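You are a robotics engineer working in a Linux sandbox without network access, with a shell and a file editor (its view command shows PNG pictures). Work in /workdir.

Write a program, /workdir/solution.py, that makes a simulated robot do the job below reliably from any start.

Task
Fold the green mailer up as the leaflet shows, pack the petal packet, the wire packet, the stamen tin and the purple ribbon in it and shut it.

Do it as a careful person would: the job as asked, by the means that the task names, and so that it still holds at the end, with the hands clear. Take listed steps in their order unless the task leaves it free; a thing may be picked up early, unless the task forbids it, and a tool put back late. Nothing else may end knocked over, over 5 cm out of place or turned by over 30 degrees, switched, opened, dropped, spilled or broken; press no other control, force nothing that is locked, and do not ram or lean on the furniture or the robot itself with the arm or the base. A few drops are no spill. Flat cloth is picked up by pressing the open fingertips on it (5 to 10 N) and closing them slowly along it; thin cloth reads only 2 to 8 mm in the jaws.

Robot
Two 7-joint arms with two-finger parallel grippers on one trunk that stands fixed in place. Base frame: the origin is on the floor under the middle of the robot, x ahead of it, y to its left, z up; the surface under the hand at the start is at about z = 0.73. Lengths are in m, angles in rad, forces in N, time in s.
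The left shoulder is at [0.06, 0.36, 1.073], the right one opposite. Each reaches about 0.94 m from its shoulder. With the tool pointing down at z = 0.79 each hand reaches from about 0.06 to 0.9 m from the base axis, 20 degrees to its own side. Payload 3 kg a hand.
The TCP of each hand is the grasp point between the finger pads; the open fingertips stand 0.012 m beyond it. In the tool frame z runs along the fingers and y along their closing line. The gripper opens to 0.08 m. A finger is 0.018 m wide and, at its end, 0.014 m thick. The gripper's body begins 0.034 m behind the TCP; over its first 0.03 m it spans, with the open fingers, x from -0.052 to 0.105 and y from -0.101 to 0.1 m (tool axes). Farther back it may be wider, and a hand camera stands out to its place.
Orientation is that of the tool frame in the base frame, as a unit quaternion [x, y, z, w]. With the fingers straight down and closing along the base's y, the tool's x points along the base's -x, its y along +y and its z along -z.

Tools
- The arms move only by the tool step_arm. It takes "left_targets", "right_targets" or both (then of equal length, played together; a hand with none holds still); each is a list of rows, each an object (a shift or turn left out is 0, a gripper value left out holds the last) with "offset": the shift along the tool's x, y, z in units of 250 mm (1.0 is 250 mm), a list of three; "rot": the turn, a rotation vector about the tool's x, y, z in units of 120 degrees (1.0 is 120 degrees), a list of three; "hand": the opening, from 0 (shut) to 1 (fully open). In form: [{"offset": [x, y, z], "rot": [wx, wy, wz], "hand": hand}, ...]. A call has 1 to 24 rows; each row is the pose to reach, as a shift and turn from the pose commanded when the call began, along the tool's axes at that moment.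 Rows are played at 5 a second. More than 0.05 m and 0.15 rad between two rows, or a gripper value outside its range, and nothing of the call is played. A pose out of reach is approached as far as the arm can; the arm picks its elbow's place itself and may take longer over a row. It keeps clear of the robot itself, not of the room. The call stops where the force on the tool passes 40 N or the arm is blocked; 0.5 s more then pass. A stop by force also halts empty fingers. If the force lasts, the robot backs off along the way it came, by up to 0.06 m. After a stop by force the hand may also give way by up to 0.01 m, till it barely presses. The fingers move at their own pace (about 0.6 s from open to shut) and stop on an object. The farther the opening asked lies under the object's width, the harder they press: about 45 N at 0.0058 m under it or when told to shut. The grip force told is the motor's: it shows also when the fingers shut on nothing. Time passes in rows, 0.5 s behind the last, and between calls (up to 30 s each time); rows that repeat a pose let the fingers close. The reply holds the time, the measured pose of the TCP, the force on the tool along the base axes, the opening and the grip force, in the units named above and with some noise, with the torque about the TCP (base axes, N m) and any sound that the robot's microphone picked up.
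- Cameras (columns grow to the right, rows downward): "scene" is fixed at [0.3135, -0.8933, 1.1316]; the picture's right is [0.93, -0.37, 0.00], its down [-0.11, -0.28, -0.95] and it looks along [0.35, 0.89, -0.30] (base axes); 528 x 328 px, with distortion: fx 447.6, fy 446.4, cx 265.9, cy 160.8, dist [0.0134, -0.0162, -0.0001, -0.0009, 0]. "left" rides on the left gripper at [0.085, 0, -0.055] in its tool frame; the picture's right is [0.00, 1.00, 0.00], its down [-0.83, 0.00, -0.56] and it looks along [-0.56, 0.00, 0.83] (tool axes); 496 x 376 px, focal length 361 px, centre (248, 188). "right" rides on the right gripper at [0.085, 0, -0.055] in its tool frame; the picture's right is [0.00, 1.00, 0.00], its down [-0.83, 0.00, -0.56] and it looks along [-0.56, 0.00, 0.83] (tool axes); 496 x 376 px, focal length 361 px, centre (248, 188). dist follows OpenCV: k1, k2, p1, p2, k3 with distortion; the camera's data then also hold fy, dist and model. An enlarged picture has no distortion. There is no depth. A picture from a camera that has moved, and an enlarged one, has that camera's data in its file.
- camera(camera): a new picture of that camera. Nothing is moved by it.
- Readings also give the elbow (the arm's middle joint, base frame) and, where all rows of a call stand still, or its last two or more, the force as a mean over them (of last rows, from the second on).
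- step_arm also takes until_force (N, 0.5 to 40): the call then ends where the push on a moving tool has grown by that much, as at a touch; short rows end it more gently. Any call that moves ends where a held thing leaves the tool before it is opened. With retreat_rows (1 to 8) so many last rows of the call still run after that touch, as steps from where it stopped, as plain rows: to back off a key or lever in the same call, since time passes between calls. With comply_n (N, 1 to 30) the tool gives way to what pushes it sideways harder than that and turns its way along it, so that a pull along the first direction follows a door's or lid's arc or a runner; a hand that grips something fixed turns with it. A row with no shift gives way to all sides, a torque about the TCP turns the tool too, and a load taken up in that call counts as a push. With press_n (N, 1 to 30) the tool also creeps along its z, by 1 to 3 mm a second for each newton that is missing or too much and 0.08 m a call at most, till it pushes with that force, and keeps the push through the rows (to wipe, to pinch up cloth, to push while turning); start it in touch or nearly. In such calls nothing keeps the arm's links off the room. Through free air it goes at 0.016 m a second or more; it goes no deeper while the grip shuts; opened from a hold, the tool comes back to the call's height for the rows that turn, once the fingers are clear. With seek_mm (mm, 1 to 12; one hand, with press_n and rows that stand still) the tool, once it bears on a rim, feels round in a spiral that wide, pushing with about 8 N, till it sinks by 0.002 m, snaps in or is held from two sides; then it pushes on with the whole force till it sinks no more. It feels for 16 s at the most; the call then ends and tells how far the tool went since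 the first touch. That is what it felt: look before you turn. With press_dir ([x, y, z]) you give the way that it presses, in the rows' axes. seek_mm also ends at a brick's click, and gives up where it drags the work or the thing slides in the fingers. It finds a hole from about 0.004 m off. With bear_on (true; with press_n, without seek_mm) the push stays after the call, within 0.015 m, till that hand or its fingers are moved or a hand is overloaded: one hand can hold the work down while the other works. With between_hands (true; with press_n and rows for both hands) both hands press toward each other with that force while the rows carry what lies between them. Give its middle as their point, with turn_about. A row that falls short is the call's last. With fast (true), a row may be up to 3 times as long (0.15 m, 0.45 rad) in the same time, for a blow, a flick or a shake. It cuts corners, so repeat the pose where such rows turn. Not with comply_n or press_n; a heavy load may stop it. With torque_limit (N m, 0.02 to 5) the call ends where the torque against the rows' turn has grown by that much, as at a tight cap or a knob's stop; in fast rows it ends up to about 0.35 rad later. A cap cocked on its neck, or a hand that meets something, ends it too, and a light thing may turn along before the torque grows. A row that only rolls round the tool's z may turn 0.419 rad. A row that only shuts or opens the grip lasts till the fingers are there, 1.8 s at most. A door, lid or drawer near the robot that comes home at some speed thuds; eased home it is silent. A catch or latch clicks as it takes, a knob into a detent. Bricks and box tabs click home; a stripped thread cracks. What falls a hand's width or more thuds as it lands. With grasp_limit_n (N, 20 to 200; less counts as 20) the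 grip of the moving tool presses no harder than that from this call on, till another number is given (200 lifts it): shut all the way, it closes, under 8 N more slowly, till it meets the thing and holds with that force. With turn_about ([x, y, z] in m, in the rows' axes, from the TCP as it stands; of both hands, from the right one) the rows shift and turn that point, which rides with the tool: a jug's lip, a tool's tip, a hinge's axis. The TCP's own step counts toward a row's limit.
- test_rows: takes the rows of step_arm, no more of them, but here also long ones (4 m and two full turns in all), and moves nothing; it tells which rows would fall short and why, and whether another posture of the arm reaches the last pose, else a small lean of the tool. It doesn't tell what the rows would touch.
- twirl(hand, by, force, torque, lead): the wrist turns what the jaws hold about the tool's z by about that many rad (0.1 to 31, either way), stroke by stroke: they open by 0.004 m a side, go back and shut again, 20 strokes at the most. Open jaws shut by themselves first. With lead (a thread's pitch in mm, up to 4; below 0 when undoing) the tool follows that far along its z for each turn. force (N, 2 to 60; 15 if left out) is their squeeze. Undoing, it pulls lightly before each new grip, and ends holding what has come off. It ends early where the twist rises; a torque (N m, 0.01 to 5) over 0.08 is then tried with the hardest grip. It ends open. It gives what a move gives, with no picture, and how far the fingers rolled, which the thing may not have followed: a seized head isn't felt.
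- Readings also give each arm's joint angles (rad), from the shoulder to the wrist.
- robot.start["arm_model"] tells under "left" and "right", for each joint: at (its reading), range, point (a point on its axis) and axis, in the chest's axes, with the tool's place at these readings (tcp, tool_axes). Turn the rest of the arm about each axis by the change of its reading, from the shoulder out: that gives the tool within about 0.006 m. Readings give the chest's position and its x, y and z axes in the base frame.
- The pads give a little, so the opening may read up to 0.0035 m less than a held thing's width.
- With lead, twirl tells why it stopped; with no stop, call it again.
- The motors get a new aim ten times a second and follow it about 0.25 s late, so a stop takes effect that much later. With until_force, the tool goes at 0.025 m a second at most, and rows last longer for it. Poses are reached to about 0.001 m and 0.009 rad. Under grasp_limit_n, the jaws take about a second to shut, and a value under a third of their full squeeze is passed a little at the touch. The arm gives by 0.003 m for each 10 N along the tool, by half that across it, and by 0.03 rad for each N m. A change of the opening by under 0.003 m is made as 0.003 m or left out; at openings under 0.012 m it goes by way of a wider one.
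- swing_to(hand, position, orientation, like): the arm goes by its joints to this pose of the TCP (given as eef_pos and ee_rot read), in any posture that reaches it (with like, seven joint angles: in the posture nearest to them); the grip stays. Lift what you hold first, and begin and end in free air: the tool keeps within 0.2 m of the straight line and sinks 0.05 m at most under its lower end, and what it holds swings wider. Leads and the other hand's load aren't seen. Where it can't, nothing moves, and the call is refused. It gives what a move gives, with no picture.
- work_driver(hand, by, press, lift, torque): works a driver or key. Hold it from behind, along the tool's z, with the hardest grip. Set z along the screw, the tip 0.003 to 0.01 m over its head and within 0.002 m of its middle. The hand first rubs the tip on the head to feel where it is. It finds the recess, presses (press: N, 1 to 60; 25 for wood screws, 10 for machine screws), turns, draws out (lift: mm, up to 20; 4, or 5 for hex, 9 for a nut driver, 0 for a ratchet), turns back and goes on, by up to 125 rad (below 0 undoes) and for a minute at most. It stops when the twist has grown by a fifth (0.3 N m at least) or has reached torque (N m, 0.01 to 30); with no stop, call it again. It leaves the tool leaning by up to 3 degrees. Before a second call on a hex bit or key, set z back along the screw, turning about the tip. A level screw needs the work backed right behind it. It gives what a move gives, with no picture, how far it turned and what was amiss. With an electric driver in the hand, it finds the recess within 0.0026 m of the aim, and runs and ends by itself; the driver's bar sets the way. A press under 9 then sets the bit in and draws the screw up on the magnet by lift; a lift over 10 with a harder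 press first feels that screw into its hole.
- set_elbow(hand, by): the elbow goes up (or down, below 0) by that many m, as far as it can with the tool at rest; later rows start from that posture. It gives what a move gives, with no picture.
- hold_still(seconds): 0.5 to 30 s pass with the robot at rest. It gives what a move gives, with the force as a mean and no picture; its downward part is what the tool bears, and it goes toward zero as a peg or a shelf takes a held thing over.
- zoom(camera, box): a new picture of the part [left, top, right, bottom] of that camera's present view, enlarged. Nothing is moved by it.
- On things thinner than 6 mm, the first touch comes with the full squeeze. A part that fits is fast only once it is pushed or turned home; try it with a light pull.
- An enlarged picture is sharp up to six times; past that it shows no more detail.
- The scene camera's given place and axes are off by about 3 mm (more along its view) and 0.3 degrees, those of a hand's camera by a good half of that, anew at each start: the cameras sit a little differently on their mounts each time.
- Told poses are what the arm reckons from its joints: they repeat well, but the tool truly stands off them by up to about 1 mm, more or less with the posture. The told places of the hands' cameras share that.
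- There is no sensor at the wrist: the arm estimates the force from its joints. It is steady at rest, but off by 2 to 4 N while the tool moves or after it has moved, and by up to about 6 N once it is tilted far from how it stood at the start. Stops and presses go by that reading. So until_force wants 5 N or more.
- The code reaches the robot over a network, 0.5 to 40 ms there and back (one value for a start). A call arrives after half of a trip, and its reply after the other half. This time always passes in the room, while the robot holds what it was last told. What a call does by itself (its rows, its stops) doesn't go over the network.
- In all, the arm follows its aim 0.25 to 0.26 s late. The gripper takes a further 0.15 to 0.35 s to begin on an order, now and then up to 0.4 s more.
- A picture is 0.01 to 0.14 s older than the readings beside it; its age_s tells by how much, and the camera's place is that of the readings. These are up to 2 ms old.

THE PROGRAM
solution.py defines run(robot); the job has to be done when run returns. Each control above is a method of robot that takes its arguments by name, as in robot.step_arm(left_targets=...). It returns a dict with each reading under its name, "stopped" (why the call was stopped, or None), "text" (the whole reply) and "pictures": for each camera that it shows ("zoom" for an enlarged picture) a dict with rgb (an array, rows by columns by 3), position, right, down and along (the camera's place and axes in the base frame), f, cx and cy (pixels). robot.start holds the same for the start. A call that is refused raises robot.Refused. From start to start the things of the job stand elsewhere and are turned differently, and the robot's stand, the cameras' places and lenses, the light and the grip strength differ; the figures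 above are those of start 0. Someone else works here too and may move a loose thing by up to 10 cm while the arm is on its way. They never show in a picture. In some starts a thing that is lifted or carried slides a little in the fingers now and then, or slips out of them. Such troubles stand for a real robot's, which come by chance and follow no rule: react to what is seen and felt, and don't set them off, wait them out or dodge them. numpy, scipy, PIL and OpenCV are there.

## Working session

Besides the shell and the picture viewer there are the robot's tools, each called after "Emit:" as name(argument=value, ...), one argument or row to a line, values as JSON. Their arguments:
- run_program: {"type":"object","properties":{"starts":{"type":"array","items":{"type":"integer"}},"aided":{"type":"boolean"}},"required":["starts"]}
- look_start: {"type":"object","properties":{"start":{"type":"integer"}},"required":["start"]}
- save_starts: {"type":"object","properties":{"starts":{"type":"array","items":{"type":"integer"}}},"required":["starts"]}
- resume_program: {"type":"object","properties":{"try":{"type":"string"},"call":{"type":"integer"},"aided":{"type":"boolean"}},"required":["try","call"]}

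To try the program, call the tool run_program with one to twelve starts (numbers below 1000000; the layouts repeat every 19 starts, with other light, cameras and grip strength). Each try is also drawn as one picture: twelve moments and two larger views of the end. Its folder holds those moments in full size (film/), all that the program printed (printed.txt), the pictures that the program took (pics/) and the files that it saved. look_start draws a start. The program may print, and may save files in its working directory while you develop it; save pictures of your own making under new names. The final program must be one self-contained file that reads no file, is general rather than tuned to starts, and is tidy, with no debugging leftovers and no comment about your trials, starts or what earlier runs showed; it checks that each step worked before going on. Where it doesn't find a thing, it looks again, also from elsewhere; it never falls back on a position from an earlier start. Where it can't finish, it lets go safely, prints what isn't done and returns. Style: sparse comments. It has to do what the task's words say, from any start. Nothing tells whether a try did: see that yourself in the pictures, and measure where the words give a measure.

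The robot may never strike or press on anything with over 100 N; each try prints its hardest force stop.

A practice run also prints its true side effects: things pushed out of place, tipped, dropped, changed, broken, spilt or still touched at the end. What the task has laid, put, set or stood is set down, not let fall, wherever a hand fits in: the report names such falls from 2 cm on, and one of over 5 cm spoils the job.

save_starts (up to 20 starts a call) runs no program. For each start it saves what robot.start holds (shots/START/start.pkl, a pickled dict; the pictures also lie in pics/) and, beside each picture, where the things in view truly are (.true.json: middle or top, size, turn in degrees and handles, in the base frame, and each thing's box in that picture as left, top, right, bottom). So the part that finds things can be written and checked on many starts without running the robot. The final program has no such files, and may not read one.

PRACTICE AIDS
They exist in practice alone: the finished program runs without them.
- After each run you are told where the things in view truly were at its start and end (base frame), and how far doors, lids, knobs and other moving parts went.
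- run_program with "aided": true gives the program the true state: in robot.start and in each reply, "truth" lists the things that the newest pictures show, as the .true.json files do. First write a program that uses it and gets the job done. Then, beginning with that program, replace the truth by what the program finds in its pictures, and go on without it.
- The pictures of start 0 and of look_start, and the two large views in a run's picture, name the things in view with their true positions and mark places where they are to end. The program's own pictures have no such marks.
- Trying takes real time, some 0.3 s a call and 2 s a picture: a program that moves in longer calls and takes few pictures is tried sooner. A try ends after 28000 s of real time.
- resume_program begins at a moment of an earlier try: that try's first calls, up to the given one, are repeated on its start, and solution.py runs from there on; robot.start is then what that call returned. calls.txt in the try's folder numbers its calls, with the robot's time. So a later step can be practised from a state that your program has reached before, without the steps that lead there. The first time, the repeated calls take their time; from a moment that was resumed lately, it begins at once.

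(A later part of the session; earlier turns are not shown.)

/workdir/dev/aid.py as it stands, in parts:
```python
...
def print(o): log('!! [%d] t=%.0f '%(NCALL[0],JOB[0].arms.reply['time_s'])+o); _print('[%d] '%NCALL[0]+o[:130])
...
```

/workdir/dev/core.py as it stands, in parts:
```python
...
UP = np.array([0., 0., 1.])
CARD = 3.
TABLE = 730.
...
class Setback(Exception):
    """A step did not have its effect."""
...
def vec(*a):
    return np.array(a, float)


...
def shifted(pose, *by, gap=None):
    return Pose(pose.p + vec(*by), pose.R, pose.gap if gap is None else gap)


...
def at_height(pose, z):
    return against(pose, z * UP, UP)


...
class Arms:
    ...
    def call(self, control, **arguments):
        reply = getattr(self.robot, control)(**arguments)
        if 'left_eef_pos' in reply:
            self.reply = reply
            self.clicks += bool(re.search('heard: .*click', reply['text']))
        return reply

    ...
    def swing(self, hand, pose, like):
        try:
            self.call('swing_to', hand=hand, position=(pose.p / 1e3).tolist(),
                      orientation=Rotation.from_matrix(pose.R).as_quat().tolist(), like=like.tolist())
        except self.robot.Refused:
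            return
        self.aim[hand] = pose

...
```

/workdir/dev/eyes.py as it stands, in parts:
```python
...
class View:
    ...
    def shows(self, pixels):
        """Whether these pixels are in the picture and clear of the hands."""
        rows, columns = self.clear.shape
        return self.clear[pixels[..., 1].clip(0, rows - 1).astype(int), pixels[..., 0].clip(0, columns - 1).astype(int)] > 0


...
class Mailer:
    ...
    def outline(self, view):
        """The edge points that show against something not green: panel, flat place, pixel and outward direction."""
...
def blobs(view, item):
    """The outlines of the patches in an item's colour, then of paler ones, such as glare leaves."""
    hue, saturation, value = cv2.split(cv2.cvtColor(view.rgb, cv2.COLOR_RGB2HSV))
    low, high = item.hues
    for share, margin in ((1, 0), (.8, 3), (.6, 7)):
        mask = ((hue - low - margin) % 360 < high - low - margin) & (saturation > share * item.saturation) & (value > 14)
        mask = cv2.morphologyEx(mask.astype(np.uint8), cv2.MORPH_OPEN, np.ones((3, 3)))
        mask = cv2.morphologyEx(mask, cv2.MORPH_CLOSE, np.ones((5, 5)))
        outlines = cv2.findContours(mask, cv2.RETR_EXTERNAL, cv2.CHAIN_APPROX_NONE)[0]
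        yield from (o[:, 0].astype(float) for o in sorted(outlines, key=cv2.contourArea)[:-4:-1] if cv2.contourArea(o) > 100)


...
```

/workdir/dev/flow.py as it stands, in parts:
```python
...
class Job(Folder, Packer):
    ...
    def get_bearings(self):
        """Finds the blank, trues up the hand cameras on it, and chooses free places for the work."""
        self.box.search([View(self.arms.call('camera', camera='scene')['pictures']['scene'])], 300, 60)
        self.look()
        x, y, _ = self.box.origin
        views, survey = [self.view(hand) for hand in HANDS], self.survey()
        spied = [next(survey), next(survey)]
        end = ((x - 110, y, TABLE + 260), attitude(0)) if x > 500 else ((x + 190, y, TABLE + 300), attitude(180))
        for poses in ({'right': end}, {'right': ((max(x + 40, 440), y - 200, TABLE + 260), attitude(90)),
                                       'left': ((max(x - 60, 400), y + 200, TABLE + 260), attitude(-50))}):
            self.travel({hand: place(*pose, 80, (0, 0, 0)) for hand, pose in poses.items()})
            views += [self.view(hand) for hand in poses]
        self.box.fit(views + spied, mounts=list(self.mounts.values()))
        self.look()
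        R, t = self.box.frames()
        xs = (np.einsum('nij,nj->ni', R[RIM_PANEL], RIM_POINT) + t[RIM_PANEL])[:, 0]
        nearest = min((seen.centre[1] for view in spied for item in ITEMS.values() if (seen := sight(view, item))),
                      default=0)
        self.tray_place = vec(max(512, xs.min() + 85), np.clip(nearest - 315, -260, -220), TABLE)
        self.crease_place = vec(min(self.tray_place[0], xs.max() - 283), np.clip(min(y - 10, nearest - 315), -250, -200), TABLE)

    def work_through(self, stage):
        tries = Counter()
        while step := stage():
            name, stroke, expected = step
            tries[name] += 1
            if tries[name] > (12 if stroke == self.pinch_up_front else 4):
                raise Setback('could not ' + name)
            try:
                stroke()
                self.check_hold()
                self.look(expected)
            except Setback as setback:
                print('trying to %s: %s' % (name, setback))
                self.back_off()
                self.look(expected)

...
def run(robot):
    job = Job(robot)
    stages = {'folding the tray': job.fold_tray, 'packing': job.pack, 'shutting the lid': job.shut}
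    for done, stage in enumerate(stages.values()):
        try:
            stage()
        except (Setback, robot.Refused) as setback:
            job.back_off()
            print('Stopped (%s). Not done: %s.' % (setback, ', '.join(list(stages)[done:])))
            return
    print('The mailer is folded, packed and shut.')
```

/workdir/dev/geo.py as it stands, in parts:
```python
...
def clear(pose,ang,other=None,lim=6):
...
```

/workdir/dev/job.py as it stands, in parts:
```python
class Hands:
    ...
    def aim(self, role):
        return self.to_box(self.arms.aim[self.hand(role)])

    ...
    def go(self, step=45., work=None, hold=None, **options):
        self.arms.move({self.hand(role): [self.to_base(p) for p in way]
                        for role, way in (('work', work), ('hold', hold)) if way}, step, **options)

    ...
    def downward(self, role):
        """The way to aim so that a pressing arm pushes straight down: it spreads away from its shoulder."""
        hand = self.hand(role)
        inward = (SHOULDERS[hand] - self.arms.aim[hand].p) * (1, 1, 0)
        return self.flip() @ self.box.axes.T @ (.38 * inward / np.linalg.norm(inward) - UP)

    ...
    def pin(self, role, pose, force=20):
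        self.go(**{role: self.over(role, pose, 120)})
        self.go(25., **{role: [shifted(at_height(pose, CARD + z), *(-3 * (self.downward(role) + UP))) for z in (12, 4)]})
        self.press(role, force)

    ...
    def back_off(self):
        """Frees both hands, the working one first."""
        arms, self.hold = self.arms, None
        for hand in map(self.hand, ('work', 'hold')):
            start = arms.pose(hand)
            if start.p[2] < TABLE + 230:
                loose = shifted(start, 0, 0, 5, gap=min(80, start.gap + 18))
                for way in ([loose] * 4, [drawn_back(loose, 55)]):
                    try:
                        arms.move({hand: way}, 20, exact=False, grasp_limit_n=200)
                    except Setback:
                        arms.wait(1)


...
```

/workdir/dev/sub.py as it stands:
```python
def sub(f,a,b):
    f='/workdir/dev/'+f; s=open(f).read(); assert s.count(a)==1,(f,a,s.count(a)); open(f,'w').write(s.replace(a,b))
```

```bash
cd /workdir && python3 - <<'E'
exec(open('/workdir/dev/sub.py').read())
sub('core.py',"""        reply = getattr(self.robot, control)(**arguments)
        if 'left_eef_pos'""","""        try:
            reply = getattr(self.robot, control)(**arguments)
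        except self.robot.Refused as refusal:
            raise Setback('%s was refused: %s' % (control, refusal)) from None
        if 'left_eef_pos'""")
sub('core.py',"""        except self.robot.Refused:
            return
        self.aim[hand] = pose""","""        except Setback:
            return
        self.aim[hand] = pose""")
sub('flow.py',"except (Setback, robot.Refused) as setback:","except Setback as setback:")
sub('eyes.py',"""        rows, columns = self.clear.shape
        return self.clear[pixels[..., 1].clip(0, rows - 1).astype(int), pixels[..., 0].clip(0, columns - 1).astype(int)] > 0
""","""        index = pixels.clip(0, np.subtract(self.clear.shape[::-1], 1)).astype(int)
        return self.clear[index[..., 1], index[..., 0]] > 0
""")
sub('eyes.py',"""        mask = ((hue - low - margin) % 360 < high - low - margin) & (saturation > share * item.saturation) & (value > 14)
        mask = cv2.morphologyEx(mask.astype(np.uint8), cv2.MORPH_OPEN, np.ones((3, 3)))
""","""        hued = (hue - low - margin) % 360 < high - low - margin
        mask = (hued & (saturation > share * item.saturation) & (value > 14)).astype(np.uint8)
        mask = cv2.morphologyEx(mask, cv2.MORPH_OPEN, np.ones((3, 3)))
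""")
sub('eyes.py',"""        yield from (o[:, 0].astype(float) for o in sorted(outlines, key=cv2.contourArea)[:-4:-1] if cv2.contourArea(o) > 100)
""","""        for outline in sorted(outlines, key=cv2.contourArea)[:-4:-1]:
            if cv2.contourArea(outline) > 100:
                yield outline[:, 0].astype(float)
""")
sub('job.py',"""        self.go(25., **{role: [shifted(at_height(pose, CARD + z), *(-3 * (self.downward(role) + UP))) for z in (12, 4)]})
""","""        outward = -3 * (self.downward(role) + UP)
        self.go(25., **{role: [shifted(at_height(pose, CARD + z), *outward) for z in (12, 4)]})
""")
sub('flow.py',"""        self.crease_place = vec(min(self.tray_place[0], xs.max() - 283), np.clip(min(y - 10, nearest - 315), -250, -200), TABLE)
""","""        self.crease_place = vec(min(self.tray_place[0], xs.max() - 283),
                                np.clip(min(y - 10, nearest - 315), -250, -200), TABLE)
""")
E
sed -i 's#(cat dev/core.py dev/model.py dev/eyes.py; echo; echo; cat dev/job.py#(cat dev/core.py; echo; cat dev/model.py dev/eyes.py; echo; echo; cat dev/job.py#' dev/b
dev/b final; awk 'length>120{print FILENAME": "FNR": "length}' solution.py; wc solution.py; python3 - <<'E'
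import ast,re
src=open('/workdir/solution.py').read(); t=ast.parse(src)
names=[n.name for n in ast.walk(t) if isinstance(n,(ast.FunctionDef,ast.ClassDef))]+[x.id for n in t.body if isinstance(n,ast.Assign) for tg in n.targets for x in ast.walk(tg) if isinstance(x,ast.Name)]+[a.asname or a.name for n in t.body if isinstance(n,(ast.Import,ast.ImportFrom)) for a in n.names]
print([n for n in set(names) if len(re.findall(r'\b'+n+r'\b',src))<2])
# unused locals
for f in ast.walk(t):
    if isinstance(f,ast.FunctionDef):
        st={n.id for n in ast.walk(f) if isinstance(n,ast.Name) and isinstance(n.ctx,ast.Store)}|{a.arg for a in f.args.args}
        ld={n.id for n in ast.walk(f) if isinstance(n,ast.Name) and isinstance(n.ctx,ast.Load)}
        if st-ld-{'_','self'}: print(f.name,st-ld)
E
grep -n '#' solution.py | head
```

```text
 1259  7438 61038 solution.py
['run']
outline {'flags'}
```

Emit:
run_program(
  starts=[40,41,42,43,44,45,46,47,48,49],
  aided=false,
)

```text
start 40: the program ran to its end; ended at 627 s after 323 calls; force stops 0; side effects: none; picture: runs/085_start40/film.png
truly, at the start (base frame, m): green mailer middle [0.447, -0.167, 0.731], turned -120.0 degrees; petal packet middle [0.627, 0.223, 0.745], turned -23.0 degrees; green mailer inside top [0.451, -0.169, 0.733], turned -120.0 degrees; wire packet middle [0.594, 0.145, 0.744], turned -23.0 degrees; stamen tin middle [0.498, 0.278, 0.745], turned -113.0 degrees; purple ribbon middle [0.465, 0.199, 0.745], turned 67.0 degrees; green mailer lid middle [0.594, -0.251, 0.731], turned to -0.0 degrees (shut 90.0, open 0.0); green mailer back wall middle [0.521, -0.209, 0.731], turned to -0.0 degrees (shut 90.0, open 0.0); green mailer left lid wing middle [0.647, -0.16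, 0.731], turned to 0.0 degrees (shut 90.0, open 0.0); green mailer tuck flap middle [0.664, -0.291, 0.731], turned to -0.0 degrees (shut 90.0, open 0.0); green mailer left back ear middle [0.578, -0.107, 0.731], turned to 0.0 degrees (shut 90.0, open 0.0); green mailer right lid wing middle [0.542, -0.343, 0.731], turned to 0.0 degrees (shut 90.0, open 0.0); green mailer right back ear middle [0.462, -0.311, 0.731], turned to 0.0 degrees (shut 90.0, open 0.0); parts board middle [0.557, 0.21, 0.733], turned -113.0 degrees; leaflet middle [0.866, -0.183, 0.863], turned -90.0 degrees; green mailer left outer wall middle [0.509, -0.058, 0.731], turned to -0.0 degrees (shut 90.0, open 0.0)
truly, at the end (base frame, m): green mailer right wall top middle [0.514, -0.31, 0.79], turned to 87.9 degrees (shut 90.0, open 0.0); green mailer left wall top middle [0.513, -0.125, 0.789], turned to 93.9 degrees (shut 90.0, open 0.0); green mailer left outer wall middle [0.513, -0.121, 0.761], turned to 89.5 degrees (shut 90.0, open 0.0); green mailer right outer wall middle [0.514, -0.314, 0.761], turned to 89.5 degrees (shut 90.0, open 0.0); green mailer left lid wing middle [0.513, -0.135, 0.768], turned to 95.0 degrees (shut 90.0, open 0.0); green mailer right lid wing middle [0.513, -0.3, 0.768], turned to 95.3 degrees (shut 90.0, open 0.0); green mailer right inner wall middle [0.514, -0.306, 0.761], turned to 91.4 degrees (shut 90.0, open 0.0); green mailer left inner wall middle [0.513, -0.129, 0.761], turned to 85.3 degrees (shut 90.0, open 0.0); green mailer lid middle [0.514, -0.218, 0.789], turned to 88.8 degrees (shut 90.0, open 0.0); parts board middle [0.557, 0.21, 0.733], turned -113.0 degrees; green mailer tuck flap middle [0.459, -0.218, 0.764], turned to 90.7 degrees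 (shut 90.0, open 0.0); green mailer back wall middle [0.569, -0.217, 0.761], turned to 91.2 degrees (shut 90.0, open 0.0); green mailer front wall middle [0.456, -0.218, 0.76], turned to 89.1 degrees (shut 90.0, open 0.0)
truly, parts that move: green mailer lid turns from 90 (shut) to 0 (open) degrees: -0 at the start, -5.2 to 88.8 on the way, 88.8 at the end; green mailer back wall turns from 90 (shut) to 0 (open) degrees: -0 at the start, -0 to 160.1 on the way, 91.2 at the end; green mailer left lid wing turns from 90 (shut) to 0 (open) degrees: 0 at the start, 0 to 159.6 on the way, 95 at the end; green mailer tuck flap turns from 90 (shut) to 0 (open) degrees: -0 at the start, -0 to 108.3 on the way, 90.7 at the end; green mailer left back ear turns from 90 (shut) to 0 (open) degrees: 0 at the start, -71.4 to 161.5 on the way, 89.5 at the end; green mailer right lid wing turns from 90 (shut) to 0 (open) degrees: 0 at the start, 0 to 160.2 on the way, 95.3 at the end; green mailer right back ear turns from 90 (shut) to 0 (open) degrees: 0 at the start, -71.4 to 157.1 on the way, 89.5 at the end; green mailer left outer wall turns from 90 (shut) to 0 (open) degrees: -0 at the start, -0 to 90.4 on the way, 89.5 at the end
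The mailer is folded, packed and shut.

start 41: the program ran to its end; ended at 658 s after 342 calls; force stops 0; side effects: none; picture: runs/085_start41/film.png
truly, at the start (base frame, m): green mailer middle [0.59, -0.29, 0.731], turned -105.0 degrees; petal packet middle [0.742, 0.116, 0.745], turned -96.0 degrees; green mailer inside top [0.594, -0.291, 0.733], turned -105.0 degrees; wire packet middle [0.657, 0.124, 0.744], turned -96.0 degrees; stamen tin middle [0.756, 0.255, 0.745], turned 174.0 degrees; purple ribbon middle [0.671, 0.264, 0.745], turned -6.0 degrees; parts board middle [0.708, 0.18, 0.733], turned 174.0 degrees; green mailer front wall middle [0.507, -0.268, 0.731], turned to 0.0 degrees (shut 90.0, open 0.0); green mailer left front ear middle [0.538, -0.155, 0.731], turned to -0.0 degrees (shut 90.0, open 0.0); green mailer left outer wall middle [0.621, -0.169, 0.731], turned to -0.0 degrees (shut 90.0, open 0.0); green mailer left wall top middle [0.63, -0.138, 0.731], turned to 0.0 degrees (shut 90.0, open 0.0); green mailer right front ear middle [0.479, -0.382, 0.731], turned to -0.0 degrees (shut 90.0, open 0.0); green mailer back wall middle [0.673, -0.312, 0.731], turned to -0.0 degrees (shut 90.0, open 0.0); green mailer right outer wall middle [0.558, -0.411, 0.731], turned to -0.0 degrees (shut 90.0, open 0.0); green mailer left inner wall middle [0.638, -0.107, 0.731], turned to 0.0 degrees (shut 90.0, open 0.0); green mailer left back ear middle [0.701, -0.198, 0.731], turned to 0.0 degrees (shut 90.0, open 0.0)
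truly, at the end (base frame, m): green mailer middle [0.537, -0.219, 0.731], turned -90.0 degrees; green mailer left wall top middle [0.537, -0.127, 0.789], turned to 93.4 degrees (shut 90.0, open 0.0); green mailer right wall top middle [0.537, -0.312, 0.79], turned to 87.6 degrees (shut 90.0, open 0.0); green mailer left outer wall middle [0.537, -0.123, 0.761], turned to 89.5 degrees (shut 90.0, open 0.0); green mailer left lid wing middle [0.536, -0.136, 0.768], turned to 93.0 degrees (shut 90.0, open 0.0); green mailer right outer wall middle [0.537, -0.315, 0.761], turned to 89.5 degrees (shut 90.0, open 0.0); green mailer right lid wing middle [0.537, -0.302, 0.768], turned to 94.2 degrees (shut 90.0, open 0.0); green mailer left inner wall middle [0.537, -0.13, 0.761], turned to 85.9 degrees (shut 90.0, open 0.0); green mailer right inner wall middle [0.537, -0.308, 0.761], turned to 91.6 degrees (shut 90.0, open 0.0); green mailer lid middle [0.537, -0.219, 0.789], turned to 89.3 degrees (shut 90.0, open 0.0); green mailer tuck flap middle [0.483, -0.219, 0.763], turned to 90.3 degrees (shut 90.0, open 0.0); green mailer back wall middle [0.593, -0.219, 0.761], turned to 91.1 degrees (shut 90.0, open 0.0); green mailer front wall middle [0.48, -0.219, 0.76], turned to 89.3 degrees (shut 90.0, open 0.0); parts board middle [0.708, 0.18, 0.733], turned 174.0 degrees
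truly, parts that move: green mailer front wall turns from 90 (shut) to 0 (open) degrees: 0 at the start, -2.7 to 142.2 on the way, 89.3 at the end; green mailer left front ear turns from 90 (shut) to 0 (open) degrees: -0 at the start, -16.3 to 148.3 on the way, 89.5 at the end; green mailer left outer wall turns from 90 (shut) to 0 (open) degrees: -0 at the start, -0 to 90.4 on the way, 89.5 at the end; green mailer left wall top turns from 90 (shut) to 0 (open) degrees: 0 at the start, -0.5 to 98.2 on the way, 93.4 at the end; green mailer right front ear turns from 90 (shut) to 0 (open) degrees: -0 at the start, -16.3 to 146.2 on the way, 89.5 at the end; green mailer back wall turns from 90 (shut) to 0 (open) degrees: -0 at the start, -0 to 159.6 on the way, 91.1 at the end; green mailer right outer wall turns from 90 (shut) to 0 (open) degrees: -0 at the start, -0 to 90.2 on the way, 89.5 at the end; green mailer left inner wall turns from 90 (shut) to 0 (open) degrees: 0 at the start, 0 to 109.1 on the way, 85.9 at the end
The mailer is folded, packed and shut.

start 42: the program ran to its end; ended at 631 s after 329 calls; force stops 1, the hardest at 40 N; side effects: none; picture: runs/085_start42/film.png
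truly, at the start (base frame, m): green mailer middle [0.555, -0.1, 0.731], turned -98.0 degrees; petal packet middle [0.691, 0.233, 0.745], turned -139.0 degrees; green mailer inside top [0.559, -0.101, 0.733], turned -98.0 degrees; wire packet middle [0.636, 0.297, 0.744], turned -139.0 degrees; stamen tin middle [0.797, 0.324, 0.745], turned 131.0 degrees; purple ribbon middle [0.742, 0.388, 0.745], turned -49.0 degrees; green mailer front wall middle [0.471, -0.088, 0.731], turned to 0.0 degrees (shut 90.0, open 0.0); green mailer left front ear middle [0.489, 0.028, 0.731], turned to -0.0 degrees (shut 90.0, open 0.0); green mailer left outer wall middle [0.573, 0.023, 0.731], turned to -0.0 degrees (shut 90.0, open 0.0); green mailer left wall top middle [0.578, 0.055, 0.731], turned to 0.0 degrees (shut 90.0, open 0.0); green mailer right front ear middle [0.455, -0.204, 0.731], turned to -0.0 degrees (shut 90.0, open 0.0); green mailer back wall middle [0.64, -0.113, 0.731], turned to -0.0 degrees (shut 90.0, open 0.0); green mailer left inner wall middle [0.582, 0.087, 0.731], turned to 0.0 degrees (shut 90.0, open 0.0); green mailer right outer wall middle [0.537, -0.224, 0.731], turned to -0.0 degrees (shut 90.0, open 0.0); green mailer left back ear middle [0.655, 0.003, 0.731], turned to 0.0 degrees (shut 90.0, open 0.0); green mailer right wall top middle [0.532, -0.256, 0.731], turned to 0.0 degrees (shut 90.0, open 0.0)
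truly, at the end (base frame, m): green mailer middle [0.511, -0.219, 0.732], turned -90.0 degrees; green mailer right wall top middle [0.51, -0.312, 0.79], turned to 87.7 degrees (shut 90.0, open 0.0); green mailer left wall top middle [0.512, -0.127, 0.789], turned to 95.0 degrees (shut 90.0, open 0.0); green mailer right outer wall middle [0.51, -0.315, 0.761], turned to 89.5 degrees (shut 90.0, open 0.0); green mailer left outer wall middle [0.512, -0.123, 0.761], turned to 89.6 degrees (shut 90.0, open 0.0); green mailer right lid wing middle [0.51, -0.301, 0.767], turned to 96.7 degrees (shut 90.0, open 0.0); green mailer left lid wing middle [0.511, -0.136, 0.767], turned to 92.7 degrees (shut 90.0, open 0.0); green mailer right inner wall middle [0.51, -0.308, 0.761], turned to 91.6 degrees (shut 90.0, open 0.0); green mailer left inner wall middle [0.512, -0.13, 0.76], turned to 85.4 degrees (shut 90.0, open 0.0); green mailer lid middle [0.511, -0.219, 0.788], turned to 90.1 degrees (shut 90.0, open 0.0); green mailer tuck flap middle [0.457, -0.219, 0.761], turned to 89.5 degrees (shut 90.0, open 0.0); green mailer back wall middle [0.567, -0.22, 0.761], turned to 91.2 degrees (shut 90.0, open 0.0); green mailer front wall middle [0.454, -0.219, 0.76], turned to 89.2 degrees (shut 90.0, open 0.0)
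truly, parts that move: green mailer front wall turns from 90 (shut) to 0 (open) degrees: 0 at the start, -2.8 to 142.8 on the way, 89.2 at the end; green mailer left front ear turns from 90 (shut) to 0 (open) degrees: -0 at the start, -17.7 to 148.5 on the way, 89.5 at the end; green mailer left outer wall turns from 90 (shut) to 0 (open) degrees: -0 at the start, -0 to 90.4 on the way, 89.6 at the end; green mailer left wall top turns from 90 (shut) to 0 (open) degrees: 0 at the start, -0.4 to 98.3 on the way, 95 at the end; green mailer right front ear turns from 90 (shut) to 0 (open) degrees: -0 at the start, -17.7 to 148.6 on the way, 89.5 at the end; green mailer back wall turns from 90 (shut) to 0 (open) degrees: -0 at the start, -0 to 159.8 on the way, 91.2 at the end; green mailer left inner wall turns from 90 (shut) to 0 (open) degrees: 0 at the start, 0 to 109.3 on the way, 85.4 at the end; green mailer right outer wall turns from 90 (shut) to 0 (open) degrees: -0 at the start, -0 to 90.2 on the way, 89.5 at the end
trying to lift the front wall: a hand was stopped: stopped in row 4 (right hand): the force on the tool passed its limit at 40 N (the reading
The mailer is folded, packed and shut.

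start 43: the program ran to its end; ended at 679 s after 352 calls; force stops 0; side effects: none; picture: runs/085_start43/film.png
truly, at the start (base frame, m): green mailer middle [0.388, -0.149, 0.731], turned -107.0 degrees; petal packet middle [0.581, 0.179, 0.745], turned -94.0 degrees; green mailer inside top [0.392, -0.15, 0.733], turned -107.0 degrees; wire packet middle [0.496, 0.185, 0.744], turned -94.0 degrees; stamen tin middle [0.59, 0.319, 0.745], turned 176.0 degrees; purple ribbon middle [0.505, 0.324, 0.745], turned -4.0 degrees; leaflet middle [0.795, -0.075, 0.863], turned -80.0 degrees; green mailer tuck flap middle [0.626, -0.223, 0.731], turned to -0.0 degrees (shut 90.0, open 0.0); green mailer lid middle [0.55, -0.199, 0.731], turned to -0.0 degrees (shut 90.0, open 0.0); green mailer left lid wing middle [0.582, -0.098, 0.731], turned to 0.0 degrees (shut 90.0, open 0.0); green mailer right lid wing middle [0.519, -0.3, 0.731], turned to 0.0 degrees (shut 90.0, open 0.0); green mailer back wall middle [0.47, -0.174, 0.731], turned to -0.0 degrees (shut 90.0, open 0.0); green mailer left back ear middle [0.503, -0.062, 0.731], turned to 0.0 degrees (shut 90.0, open 0.0); parts board middle [0.545, 0.241, 0.733], turned 176.0 degrees; green mailer right back ear middle [0.433, -0.286, 0.731], turned to 0.0 degrees (shut 90.0, open 0.0); green mailer left outer wall middle [0.425, -0.029, 0.731], turned to -0.0 degrees (shut 90.0, open 0.0)
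truly, at the end (base frame, m): green mailer left wall top middle [0.512, -0.128, 0.789], turned to 93.1 degrees (shut 90.0, open 0.0); green mailer right wall top middle [0.512, -0.313, 0.79], turned to 86.9 degrees (shut 90.0, open 0.0); green mailer left outer wall middle [0.512, -0.125, 0.761], turned to 89.5 degrees (shut 90.0, open 0.0); green mailer left lid wing middle [0.512, -0.138, 0.767], turned to 95.2 degrees (shut 90.0, open 0.0); green mailer right outer wall middle [0.512, -0.317, 0.761], turned to 89.5 degrees (shut 90.0, open 0.0); green mailer right lid wing middle [0.512, -0.303, 0.767], turned to 95.7 degrees (shut 90.0, open 0.0); green mailer left inner wall middle [0.512, -0.132, 0.761], turned to 86.2 degrees (shut 90.0, open 0.0); green mailer right inner wall middle [0.512, -0.31, 0.761], turned to 92.4 degrees (shut 90.0, open 0.0); green mailer lid middle [0.512, -0.221, 0.789], turned to 89.7 degrees (shut 90.0, open 0.0); leaflet middle [0.795, -0.075, 0.863], turned -80.0 degrees; green mailer tuck flap middle [0.458, -0.221, 0.762], turned to 89.9 degrees (shut 90.0, open 0.0); green mailer back wall middle [0.568, -0.221, 0.761], turned to 91.2 degrees (shut 90.0, open 0.0); green mailer front wall middle [0.455, -0.221, 0.76], turned to 89.2 degrees (shut 90.0, open 0.0); parts board middle [0.545, 0.241, 0.733], turned 176.0 degrees
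truly, parts that move: green mailer tuck flap turns from 90 (shut) to 0 (open) degrees: -0 at the start, -0 to 109.7 on the way, 89.9 at the end; green mailer lid turns from 90 (shut) to 0 (open) degrees: -0 at the start, -3.7 to 89.7 on the way, 89.7 at the end; green mailer left lid wing turns from 90 (shut) to 0 (open) degrees: 0 at the start, 0 to 160.2 on the way, 95.2 at the end; green mailer right lid wing turns from 90 (shut) to 0 (open) degrees: 0 at the start, 0 to 161.4 on the way, 95.7 at the end; green mailer back wall turns from 90 (shut) to 0 (open) degrees: -0 at the start, -0 to 160.1 on the way, 91.2 at the end; green mailer left back ear turns from 90 (shut) to 0 (open) degrees: 0 at the start, -71.5 to 156.9 on the way, 89.5 at the end; green mailer right back ear turns from 90 (shut) to 0 (open) degrees: 0 at the start, -71.5 to 154 on the way, 89.5 at the end; green mailer left outer wall turns from 90 (shut) to 0 (open) degrees: -0 at the start, -0 to 90.4 on the way, 89.5 at the end
The mailer is folded, packed and shut.

start 44: the program ran to its end; ended at 657 s after 340 calls; force stops 0; side effects: none; picture: runs/085_start44/film.png
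truly, at the start (base frame, m): green mailer middle [0.364, -0.179, 0.731], turned -80.0 degrees; petal packet middle [0.659, 0.261, 0.745], turned -79.0 degrees; green mailer inside top [0.368, -0.178, 0.733], turned -80.0 degrees; wire packet middle [0.576, 0.244, 0.744], turned -79.0 degrees; stamen tin middle [0.631, 0.398, 0.745], turned -169.0 degrees; purple ribbon middle [0.548, 0.381, 0.745], turned 11.0 degrees; parts board middle [0.608, 0.311, 0.733], turned -169.0 degrees; green mailer left lid wing middle [0.515, -0.046, 0.731], turned to 0.0 degrees (shut 90.0, open 0.0); green mailer left back ear middle [0.428, -0.049, 0.731], turned to 0.0 degrees (shut 90.0, open 0.0); green mailer lid middle [0.531, -0.151, 0.731], turned to -0.0 degrees (shut 90.0, open 0.0); green mailer back wall middle [0.449, -0.165, 0.731], turned to -0.0 degrees (shut 90.0, open 0.0); green mailer left outer wall middle [0.344, -0.055, 0.731], turned to -0.0 degrees (shut 90.0, open 0.0); green mailer tuck flap middle [0.611, -0.137, 0.731], turned to -0.0 degrees (shut 90.0, open 0.0); green mailer left wall top middle [0.338, -0.024, 0.731], turned to 0.0 degrees (shut 90.0, open 0.0); green mailer left inner wall middle [0.333, 0.008, 0.731], turned to 0.0 degrees (shut 90.0, open 0.0); green mailer right lid wing middle [0.55, -0.255, 0.731], turned to 0.0 degrees (shut 90.0, open 0.0)
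truly, at the end (base frame, m): green mailer left wall top middle [0.512, -0.127, 0.789], turned to 94.9 degrees (shut 90.0, open 0.0); green mailer right wall top middle [0.511, -0.312, 0.79], turned to 86.6 degrees (shut 90.0, open 0.0); green mailer left outer wall middle [0.512, -0.123, 0.761], turned to 89.6 degrees (shut 90.0, open 0.0); green mailer right outer wall middle [0.511, -0.315, 0.761], turned to 89.5 degrees (shut 90.0, open 0.0); green mailer left lid wing middle [0.512, -0.136, 0.767], turned to 94.3 degrees (shut 90.0, open 0.0); green mailer right lid wing middle [0.511, -0.302, 0.767], turned to 94.6 degrees (shut 90.0, open 0.0); green mailer left inner wall middle [0.512, -0.13, 0.76], turned to 85.4 degrees (shut 90.0, open 0.0); green mailer right inner wall middle [0.511, -0.308, 0.761], turned to 92.7 degrees (shut 90.0, open 0.0); green mailer lid middle [0.512, -0.219, 0.788], turned to 90.6 degrees (shut 90.0, open 0.0); green mailer back wall middle [0.567, -0.219, 0.761], turned to 91.2 degrees (shut 90.0, open 0.0); green mailer tuck flap middle [0.458, -0.219, 0.76], turned to 89.0 degrees (shut 90.0, open 0.0); green mailer front wall middle [0.455, -0.219, 0.76], turned to 89.2 degrees (shut 90.0, open 0.0); leaflet middle [0.825, -0.101, 0.863], turned -108.0 degrees; parts board middle [0.608, 0.311, 0.733], turned -169.0 degrees
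truly, parts that move: green mailer left lid wing turns from 90 (shut) to 0 (open) degrees: 0 at the start, 0 to 161.9 on the way, 94.3 at the end; green mailer left back ear turns from 90 (shut) to 0 (open) degrees: 0 at the start, -73.2 to 155.8 on the way, 89.5 at the end; green mailer lid turns from 90 (shut) to 0 (open) degrees: -0 at the start, -4.9 to 90.6 on the way, 90.6 at the end; green mailer back wall turns from 90 (shut) to 0 (open) degrees: -0 at the start, -0 to 160.6 on the way, 91.2 at the end; green mailer left outer wall turns from 90 (shut) to 0 (open) degrees: -0 at the start, -0 to 90.4 on the way, 89.6 at the end; green mailer tuck flap turns from 90 (shut) to 0 (open) degrees: -0 at the start, -0 to 106.1 on the way, 89 at the end; green mailer left wall top turns from 90 (shut) to 0 (open) degrees: 0 at the start, -0.5 to 98.3 on the way, 94.9 at the end; green mailer left inner wall turns from 90 (shut) to 0 (open) degrees: 0 at the start, 0 to 109.3 on the way, 85.4 at the end
The mailer is folded, packed and shut.

start 45: the program ran to its end; ended at 15 s after 11 calls; force stops 0; side effects: none; picture: runs/085_start45/film.png
truly, at the start (base frame, m): green mailer middle [0.493, -0.231, 0.731], turned -109.0 degrees; petal packet middle [0.599, 0.181, 0.745], turned 164.0 degrees; green mailer inside top [0.497, -0.232, 0.733], turned -109.0 degrees; wire packet middle [0.623, 0.262, 0.744], turned 164.0 degrees; stamen tin middle [0.734, 0.141, 0.745], turned 74.0 degrees; purple ribbon middle [0.757, 0.223, 0.745], turned -106.0 degrees; green mailer back wall middle [0.574, -0.259, 0.731], turned to -0.0 degrees (shut 90.0, open 0.0); green mailer left back ear middle [0.612, -0.148, 0.731], turned to 0.0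 degrees (shut 90.0, open 0.0); green mailer left outer wall middle [0.535, -0.113, 0.731], turned to -0.0 degrees (shut 90.0, open 0.0); green mailer left wall top middle [0.546, -0.082, 0.731], turned to 0.0 degrees (shut 90.0, open 0.0); green mailer front wall middle [0.413, -0.202, 0.731], turned to 0.0 degrees (shut 90.0, open 0.0); green mailer left front ear middle [0.453, -0.092, 0.731], turned to -0.0 degrees (shut 90.0, open 0.0); green mailer left inner wall middle [0.556, -0.052, 0.731], turned to 0.0 degrees (shut 90.0, open 0.0); green mailer left lid wing middle [0.689, -0.188, 0.731], turned to 0.0 degrees (shut 90.0, open 0.0); green mailer lid middle [0.653, -0.287, 0.731], turned to -0.0 degrees (shut 90.0, open 0.0); green mailer right back ear middle [0.533, -0.369, 0.731], turned to 0.0 degrees (shut 90.0, open 0.0)
truly, at the end (base frame, m): green mailer middle [0.493, -0.231, 0.731], turned -109.0 degrees; petal packet middle [0.599, 0.181, 0.745], turned 164.0 degrees; green mailer inside top [0.497, -0.232, 0.733], turned -109.0 degrees; wire packet middle [0.623, 0.262, 0.744], turned 164.0 degrees; stamen tin middle [0.734, 0.141, 0.745], turned 74.0 degrees; purple ribbon middle [0.757, 0.223, 0.745], turned -106.0 degrees; green mailer right lid wing middle [0.619, -0.387, 0.731], turned to 0.0 degrees (shut 90.0, open 0.0); green mailer left inner wall middle [0.556, -0.052, 0.731], turned to 0.0 degrees (shut 90.0, open 0.0); green mailer left wall top middle [0.546, -0.082, 0.731], turned to 0.0 degrees (shut 90.0, open 0.0); green mailer right back ear middle [0.533, -0.369, 0.731], turned to 0.0 degrees (shut 90.0, open 0.0); green mailer left outer wall middle [0.535, -0.113, 0.731], turned to -0.0 degrees (shut 90.0, open 0.0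); green mailer left back ear middle [0.612, -0.148, 0.731], turned to 0.0 degrees (shut 90.0, open 0.0); green mailer lid middle [0.653, -0.287, 0.731], turned to -0.0 degrees (shut 90.0, open 0.0); green mailer tuck flap middle [0.729, -0.314, 0.731], turned to -0.0 degrees (shut 90.0, open 0.0); parts board middle [0.668, 0.202, 0.733], turned 74.0 degrees; green mailer right inner wall middle [0.43, -0.409, 0.731], turned to 0.0 degrees (shut 90.0, open 0.0)
truly, parts that move: green mailer back wall turns from 90 (shut) to 0 (open) degrees: -0 at the start, -0 to -0 on the way, -0 at the end; green mailer left back ear turns from 90 (shut) to 0 (open) degrees: 0 at the start, 0 to 0 on the way, 0 at the end; green mailer left outer wall turns from 90 (shut) to 0 (open) degrees: -0 at the start, -0 to -0 on the way, -0 at the end; green mailer left wall top turns from 90 (shut) to 0 (open) degrees: 0 at the start, 0 to 0 on the way, 0 at the end; green mailer front wall turns from 90 (shut) to 0 (open) degrees: 0 at the start, 0 to 0 on the way, 0 at the end; green mailer left front ear turns from 90 (shut) to 0 (open) degrees: -0 at the start, -0 to -0 on the way, -0 at the end; green mailer left inner wall turns from 90 (shut) to 0 (open) degrees: 0 at the start, 0 to 0 on the way, 0 at the end; green mailer left lid wing turns from 90 (shut) to 0 (open) degrees: 0 at the start, 0 to 0 on the way, 0 at the end
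Stopped (the mailer is not to be made out). Not done: folding the tray, packing, shutting the lid.

start 46: the program ran to its end; ended at 767 s after 418 calls; force stops 4, the hardest at 40 N; side effects: none; picture: runs/085_start46/film.png
truly, at the start (base frame, m): green mailer middle [0.517, -0.173, 0.731], turned -104.0 degrees; petal packet middle [0.739, 0.25, 0.745], turned -11.0 degrees; green mailer inside top [0.521, -0.174, 0.733], turned -104.0 degrees; wire packet middle [0.723, 0.167, 0.744], turned -11.0 degrees; stamen tin middle [0.601, 0.276, 0.745], turned -101.0 degrees; purple ribbon middle [0.586, 0.193, 0.745], turned 79.0 degrees; green mailer back wall middle [0.6, -0.194, 0.731], turned to -0.0 degrees (shut 90.0, open 0.0); parts board middle [0.672, 0.222, 0.733], turned -101.0 degrees; green mailer right back ear middle [0.57, -0.308, 0.731], turned to 0.0 degrees (shut 90.0, open 0.0); green mailer lid middle [0.681, -0.215, 0.731], turned to -0.0 degrees (shut 90.0, open 0.0); green mailer right outer wall middle [0.486, -0.294, 0.731], turned to -0.0 degrees (shut 90.0, open 0.0); green mailer right lid wing middle [0.656, -0.318, 0.731], turned to 0.0 degrees (shut 90.0, open 0.0); green mailer left back ear middle [0.628, -0.08, 0.731], turned to 0.0 degrees (shut 90.0, open 0.0); green mailer front wall middle [0.435, -0.152, 0.731], turned to 0.0 degrees (shut 90.0, open 0.0); green mailer right wall top middle [0.478, -0.326, 0.731], turned to 0.0 degrees (shut 90.0, open 0.0); green mailer left outer wall middle [0.548, -0.052, 0.731], turned to -0.0 degrees (shut 90.0, open 0.0)
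truly, at the end (base frame, m): green mailer left wall top middle [0.51, -0.127, 0.789], turned to 94.9 degrees (shut 90.0, open 0.0); green mailer right wall top middle [0.51, -0.313, 0.79], turned to 83.5 degrees (shut 90.0, open 0.0); green mailer left outer wall middle [0.51, -0.124, 0.761], turned to 89.6 degrees (shut 90.0, open 0.0); green mailer left lid wing middle [0.51, -0.138, 0.767], turned to 95.1 degrees (shut 90.0, open 0.0); green mailer right outer wall middle [0.51, -0.316, 0.761], turned to 89.6 degrees (shut 90.0, open 0.0); green mailer right lid wing middle [0.51, -0.303, 0.767], turned to 94.3 degrees (shut 90.0, open 0.0); green mailer left inner wall middle [0.51, -0.131, 0.76], turned to 85.4 degrees (shut 90.0, open 0.0); green mailer right inner wall middle [0.51, -0.309, 0.762], turned to 95.7 degrees (shut 90.0, open 0.0); green mailer lid middle [0.511, -0.22, 0.789], turned to 89.7 degrees (shut 90.0, open 0.0); green mailer tuck flap middle [0.456, -0.22, 0.762], turned to 89.9 degrees (shut 90.0, open 0.0); green mailer back wall middle [0.566, -0.22, 0.761], turned to 91.2 degrees (shut 90.0, open 0.0); green mailer front wall middle [0.453, -0.22, 0.76], turned to 89.2 degrees (shut 90.0, open 0.0); parts board middle [0.672, 0.222, 0.733], turned -101.0 degrees
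truly, parts that move: green mailer back wall turns from 90 (shut) to 0 (open) degrees: -0 at the start, -0 to 160.1 on the way, 91.2 at the end; green mailer right back ear turns from 90 (shut) to 0 (open) degrees: 0 at the start, -71.5 to 155.8 on the way, 89.5 at the end; green mailer lid turns from 90 (shut) to 0 (open) degrees: -0 at the start, -4.5 to 89.7 on the way, 89.7 at the end; green mailer right outer wall turns from 90 (shut) to 0 (open) degrees: -0 at the start, -0 to 90 on the way, 89.6 at the end; green mailer right lid wing turns from 90 (shut) to 0 (open) degrees: 0 at the start, 0 to 158.7 on the way, 94.3 at the end; green mailer left back ear turns from 90 (shut) to 0 (open) degrees: 0 at the start, -71.5 to 157.5 on the way, 89.5 at the end; green mailer front wall turns from 90 (shut) to 0 (open) degrees: 0 at the start, -2.5 to 143.6 on the way, 89.2 at the end; green mailer right wall top turns from 90 (shut) to 0 (open) degrees: 0 at the start, 0 to 97.5 on the way, 83.5 at the end
trying to lift the front wall: a hand was stopped: stopped in row 1 (right hand): the force on the tool passed its limit at 40 N (the reading
trying to lift the front wall: a hand was stopped: stopped in row 1 (right hand): the force on the tool passed its limit at 40 N (the reading
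trying to lift the front wall: a hand was stopped: stopped in row 1 (right hand): the force on the tool passed its limit at 40 N (the reading
trying to lift the front wall: a hand was stopped: stopped in row 1 (right hand): the force on the tool passed its limit at 40 N (the reading
trying to pack the petal packet: it was moved
The mailer is folded, packed and shut.

start 47: the program ran to its end; ended at 629 s after 324 calls; force stops 0; side effects: none; picture: runs/085_start47/film.png
truly, at the start (base frame, m): green mailer middle [0.544, -0.238, 0.731], turned -83.0 degrees; petal packet middle [0.519, 0.257, 0.745], turned 108.0 degrees; green mailer inside top [0.548, -0.237, 0.733], turned -83.0 degrees; wire packet middle [0.6, 0.283, 0.744], turned 108.0 degrees; stamen tin middle [0.561, 0.123, 0.745], turned 18.0 degrees; purple ribbon middle [0.642, 0.149, 0.745], turned -162.0 degrees; parts board middle [0.575, 0.212, 0.733], turned 18.0 degrees; green mailer left outer wall middle [0.527, -0.114, 0.731], turned to -0.0 degrees (shut 90.0, open 0.0); green mailer left wall top middle [0.523, -0.082, 0.731], turned to 0.0 degrees (shut 90.0, open 0.0); green mailer left front ear middle [0.445, -0.132, 0.731], turned to -0.0 degrees (shut 90.0, open 0.0); green mailer left back ear middle [0.612, -0.11, 0.731], turned to 0.0 degrees (shut 90.0, open 0.0); green mailer front wall middle [0.459, -0.249, 0.731], turned to 0.0 degrees (shut 90.0, open 0.0); green mailer left inner wall middle [0.519, -0.05, 0.731], turned to 0.0 degrees (shut 90.0, open 0.0); green mailer back wall middle [0.629, -0.227, 0.731], turned to -0.0 degrees (shut 90.0, open 0.0); green mailer left lid wing middle [0.699, -0.111, 0.731], turned to 0.0 degrees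 (shut 90.0, open 0.0); green mailer lid middle [0.712, -0.216, 0.731], turned to -0.0 degrees (shut 90.0, open 0.0)
truly, at the end (base frame, m): green mailer right wall top middle [0.511, -0.312, 0.79], turned to 86.6 degrees (shut 90.0, open 0.0); green mailer left wall top middle [0.511, -0.126, 0.789], turned to 94.9 degrees (shut 90.0, open 0.0); green mailer right outer wall middle [0.511, -0.315, 0.761], turned to 89.5 degrees (shut 90.0, open 0.0); green mailer left outer wall middle [0.511, -0.123, 0.761], turned to 89.6 degrees (shut 90.0, open 0.0); green mailer right lid wing middle [0.511, -0.302, 0.768], turned to 94.9 degrees (shut 90.0, open 0.0); green mailer left lid wing middle [0.511, -0.137, 0.768], turned to 96.1 degrees (shut 90.0, open 0.0); green mailer right inner wall middle [0.511, -0.308, 0.761], turned to 92.6 degrees (shut 90.0, open 0.0); green mailer left inner wall middle [0.511, -0.13, 0.76], turned to 85.4 degrees (shut 90.0, open 0.0); green mailer lid middle [0.511, -0.219, 0.789], turned to 89.2 degrees (shut 90.0, open 0.0); parts board middle [0.575, 0.212, 0.733], turned 18.0 degrees; green mailer tuck flap middle [0.457, -0.219, 0.763], turned to 90.4 degrees (shut 90.0, open 0.0); green mailer back wall middle [0.567, -0.219, 0.761], turned to 91.2 degrees (shut 90.0, open 0.0); green mailer front wall middle [0.454, -0.219, 0.76], turned to 89.1 degrees (shut 90.0, open 0.0)
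truly, parts that move: green mailer left outer wall turns from 90 (shut) to 0 (open) degrees: -0 at the start, -0 to 90.4 on the way, 89.6 at the end; green mailer left wall top turns from 90 (shut) to 0 (open) degrees: 0 at the start, -0.5 to 98.6 on the way, 94.9 at the end; green mailer left front ear turns from 90 (shut) to 0 (open) degrees: -0 at the start, -17.8 to 148.5 on the way, 89.5 at the end; green mailer left back ear turns from 90 (shut) to 0 (open) degrees: 0 at the start, -69.3 to 159.5 on the way, 89.5 at the end; green mailer front wall turns from 90 (shut) to 0 (open) degrees: 0 at the start, -2.7 to 142.8 on the way, 89.1 at the end; green mailer left inner wall turns from 90 (shut) to 0 (open) degrees: 0 at the start, 0 to 107.3 on the way, 85.4 at the end; green mailer back wall turns from 90 (shut) to 0 (open) degrees: -0 at the start, -0 to 159.4 on the way, 91.2 at the end; green mailer left lid wing turns from 90 (shut) to 0 (open) degrees: 0 at the start, 0 to 161.7 on the way, 96.1 at the end
The mailer is folded, packed and shut.

start 48: the program ran to its end; ended at 647 s after 342 calls; force stops 1, the hardest at 40 N; side effects: none; picture: runs/085_start48/film.png
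truly, at the start (base frame, m): green mailer middle [0.482, -0.216, 0.731], turned -56.0 degrees; petal packet middle [0.577, 0.074, 0.745], turned 171.0 degrees; green mailer inside top [0.485, -0.214, 0.733], turned -56.0 degrees; wire packet middle [0.59, 0.158, 0.744], turned 171.0 degrees; stamen tin middle [0.716, 0.052, 0.745], turned 81.0 degrees; purple ribbon middle [0.729, 0.136, 0.745], turned -99.0 degrees; green mailer back wall middle [0.553, -0.168, 0.731], turned to -0.0 degrees (shut 90.0, open 0.0); green mailer right back ear middle [0.617, -0.267, 0.731], turned to 0.0 degrees (shut 90.0, open 0.0); green mailer right outer wall middle [0.551, -0.32, 0.731], turned to -0.0 degrees (shut 90.0, open 0.0); green mailer right wall top middle [0.569, -0.347, 0.731], turned to 0.0 degrees (shut 90.0, open 0.0); green mailer lid middle [0.623, -0.122, 0.731], turned to -0.0 degrees (shut 90.0, open 0.0); green mailer right lid wing middle [0.682, -0.209, 0.731], turned to 0.0 degrees (shut 90.0, open 0.0); green mailer front wall middle [0.411, -0.263, 0.731], turned to 0.0 degrees (shut 90.0, open 0.0); green mailer right inner wall middle [0.587, -0.373, 0.731], turned to 0.0 degrees (shut 90.0, open 0.0); green mailer right front ear middle [0.477, -0.36, 0.731], turned to -0.0 degrees (shut 90.0, open 0.0); green mailer left back ear middle [0.487, -0.072, 0.731], turned to 0.0 degrees (shut 90.0, open 0.0)
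truly, at the end (base frame, m): green mailer middle [0.507, -0.262, 0.731], turned -91.0 degrees; green mailer left wall top middle [0.509, -0.169, 0.789], turned to 93.3 degrees (shut 90.0, open 0.0); green mailer right wall top middle [0.506, -0.354, 0.79], turned to 87.0 degrees (shut 90.0, open 0.0); green mailer left outer wall middle [0.509, -0.166, 0.761], turned to 89.5 degrees (shut 90.0, open 0.0); green mailer left lid wing middle [0.509, -0.179, 0.767], turned to 94.7 degrees (shut 90.0, open 0.0); green mailer right outer wall middle [0.506, -0.358, 0.761], turned to 89.5 degrees (shut 90.0, open 0.0); green mailer right lid wing middle [0.506, -0.344, 0.767], turned to 94.9 degrees (shut 90.0, open 0.0); green mailer left inner wall middle [0.509, -0.173, 0.761], turned to 86.0 degrees (shut 90.0, open 0.0); green mailer right inner wall middle [0.506, -0.351, 0.761], turned to 92.3 degrees (shut 90.0, open 0.0); green mailer lid middle [0.508, -0.262, 0.789], turned to 89.8 degrees (shut 90.0, open 0.0); parts board middle [0.643, 0.104, 0.733], turned 81.0 degrees; green mailer tuck flap middle [0.454, -0.261, 0.762], turned to 89.8 degrees (shut 90.0, open 0.0); green mailer front wall middle [0.451, -0.261, 0.76], turned to 89.2 degrees (shut 90.0, open 0.0); green mailer back wall middle [0.563, -0.263, 0.761], turned to 91.1 degrees (shut 90.0, open 0.0)
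truly, parts that move: green mailer back wall turns from 90 (shut) to 0 (open) degrees: -0 at the start, -0 to 160.4 on the way, 91.1 at the end; green mailer right back ear turns from 90 (shut) to 0 (open) degrees: 0 at the start, -72.3 to 152.2 on the way, 89.5 at the end; green mailer right outer wall turns from 90 (shut) to 0 (open) degrees: -0 at the start, -0 to 90 on the way, 89.5 at the end; green mailer right wall top turns from 90 (shut) to 0 (open) degrees: 0 at the start, 0 to 98.1 on the way, 87 at the end; green mailer lid turns from 90 (shut) to 0 (open) degrees: -0 at the start, -4.8 to 89.8 on the way, 89.8 at the end; green mailer right lid wing turns from 90 (shut) to 0 (open) degrees: 0 at the start, 0 to 159.7 on the way, 94.9 at the end; green mailer front wall turns from 90 (shut) to 0 (open) degrees: 0 at the start, -2.6 to 142.7 on the way, 89.2 at the end; green mailer right inner wall turns from 90 (shut) to 0 (open) degrees: 0 at the start, 0 to 108.3 on the way, 92.3 at the end
trying to lift the front wall: a hand was stopped: stopped in row 1 (left hand): the force on the tool passed its limit at 40 N (the readings
The mailer is folded, packed and shut.

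start 49: the program ran to its end; ended at 675 s after 354 calls; force stops 1, the hardest at 40 N; side effects: none; picture: runs/085_start49/film.png
truly, at the start (base frame, m): green mailer middle [0.581, -0.259, 0.731], turned -125.0 degrees; petal packet middle [0.578, 0.128, 0.745], turned -105.0 degrees; green mailer inside top [0.584, -0.261, 0.733], turned -125.0 degrees; wire packet middle [0.496, 0.149, 0.744], turned -105.0 degrees; stamen tin middle [0.613, 0.263, 0.745], turned 165.0 degrees; purple ribbon middle [0.531, 0.285, 0.745], turned -15.0 degrees; green mailer back wall middle [0.651, -0.308, 0.731], turned to -0.0 degrees (shut 90.0, open 0.0); green mailer left outer wall middle [0.652, -0.156, 0.731], turned to -0.0 degrees (shut 90.0, open 0.0); parts board middle [0.554, 0.196, 0.733], turned 165.0 degrees; green mailer left back ear middle [0.717, -0.211, 0.731], turned to 0.0 degrees (shut 90.0, open 0.0); green mailer front wall middle [0.511, -0.21, 0.731], turned to 0.0 degrees (shut 90.0, open 0.0); green mailer left wall top middle [0.671, -0.13, 0.731], turned to 0.0 degrees (shut 90.0, open 0.0); green mailer left front ear middle [0.579, -0.114, 0.731], turned to -0.0 degrees (shut 90.0, open 0.0); green mailer lid middle [0.72, -0.356, 0.731], turned to -0.0 degrees (shut 90.0, open 0.0); green mailer left inner wall middle [0.689, -0.103, 0.731], turned to 0.0 degrees (shut 90.0, open 0.0); green mailer right outer wall middle [0.509, -0.361, 0.731], turned to -0.0 degrees (shut 90.0, open 0.0)
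truly, at the end (base frame, m): green mailer right wall top middle [0.508, -0.313, 0.79], turned to 87.0 degrees (shut 90.0, open 0.0); green mailer left wall top middle [0.508, -0.127, 0.789], turned to 93.1 degrees (shut 90.0, open 0.0); green mailer right outer wall middle [0.508, -0.316, 0.761], turned to 89.5 degrees (shut 90.0, open 0.0); green mailer left outer wall middle [0.508, -0.124, 0.761], turned to 89.5 degrees (shut 90.0, open 0.0); green mailer left lid wing middle [0.508, -0.137, 0.767], turned to 93.5 degrees (shut 90.0, open 0.0); green mailer right lid wing middle [0.508, -0.302, 0.767], turned to 95.8 degrees (shut 90.0, open 0.0); green mailer right inner wall middle [0.508, -0.309, 0.761], turned to 92.3 degrees (shut 90.0, open 0.0); green mailer left inner wall middle [0.508, -0.131, 0.761], turned to 86.2 degrees (shut 90.0, open 0.0); green mailer lid middle [0.508, -0.22, 0.788], turned to 89.9 degrees (shut 90.0, open 0.0); parts board middle [0.554, 0.196, 0.733], turned 165.0 degrees; green mailer tuck flap middle [0.454, -0.22, 0.762], turned to 89.6 degrees (shut 90.0, open 0.0); green mailer front wall middle [0.451, -0.22, 0.76], turned to 89.2 degrees (shut 90.0, open 0.0); green mailer back wall middle [0.564, -0.22, 0.761], turned to 91.2 degrees (shut 90.0, open 0.0)
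truly, parts that move: green mailer back wall turns from 90 (shut) to 0 (open) degrees: -0 at the start, -0 to 160.7 on the way, 91.2 at the end; green mailer left outer wall turns from 90 (shut) to 0 (open) degrees: -0 at the start, -0 to 90.4 on the way, 89.5 at the end; green mailer left back ear turns from 90 (shut) to 0 (open) degrees: 0 at the start, -73.2 to 154.2 on the way, 89.5 at the end; green mailer front wall turns from 90 (shut) to 0 (open) degrees: 0 at the start, -2.5 to 142.6 on the way, 89.2 at the end; green mailer left wall top turns from 90 (shut) to 0 (open) degrees: 0 at the start, -0.4 to 98.3 on the way, 93.1 at the end; green mailer left front ear turns from 90 (shut) to 0 (open) degrees: -0 at the start, -17.3 to 147.3 on the way, 89.5 at the end; green mailer lid turns from 90 (shut) to 0 (open) degrees: -0 at the start, -5.5 to 89.9 on the way, 89.9 at the end; green mailer left inner wall turns from 90 (shut) to 0 (open) degrees: 0 at the start, 0 to 109.5 on the way, 86.2 at the end
trying to lift the front wall: a hand was stopped: stopped in row 1 (right hand): the force on the tool passed its limit at 40 N (the reading
The mailer is folded, packed and shut.
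```

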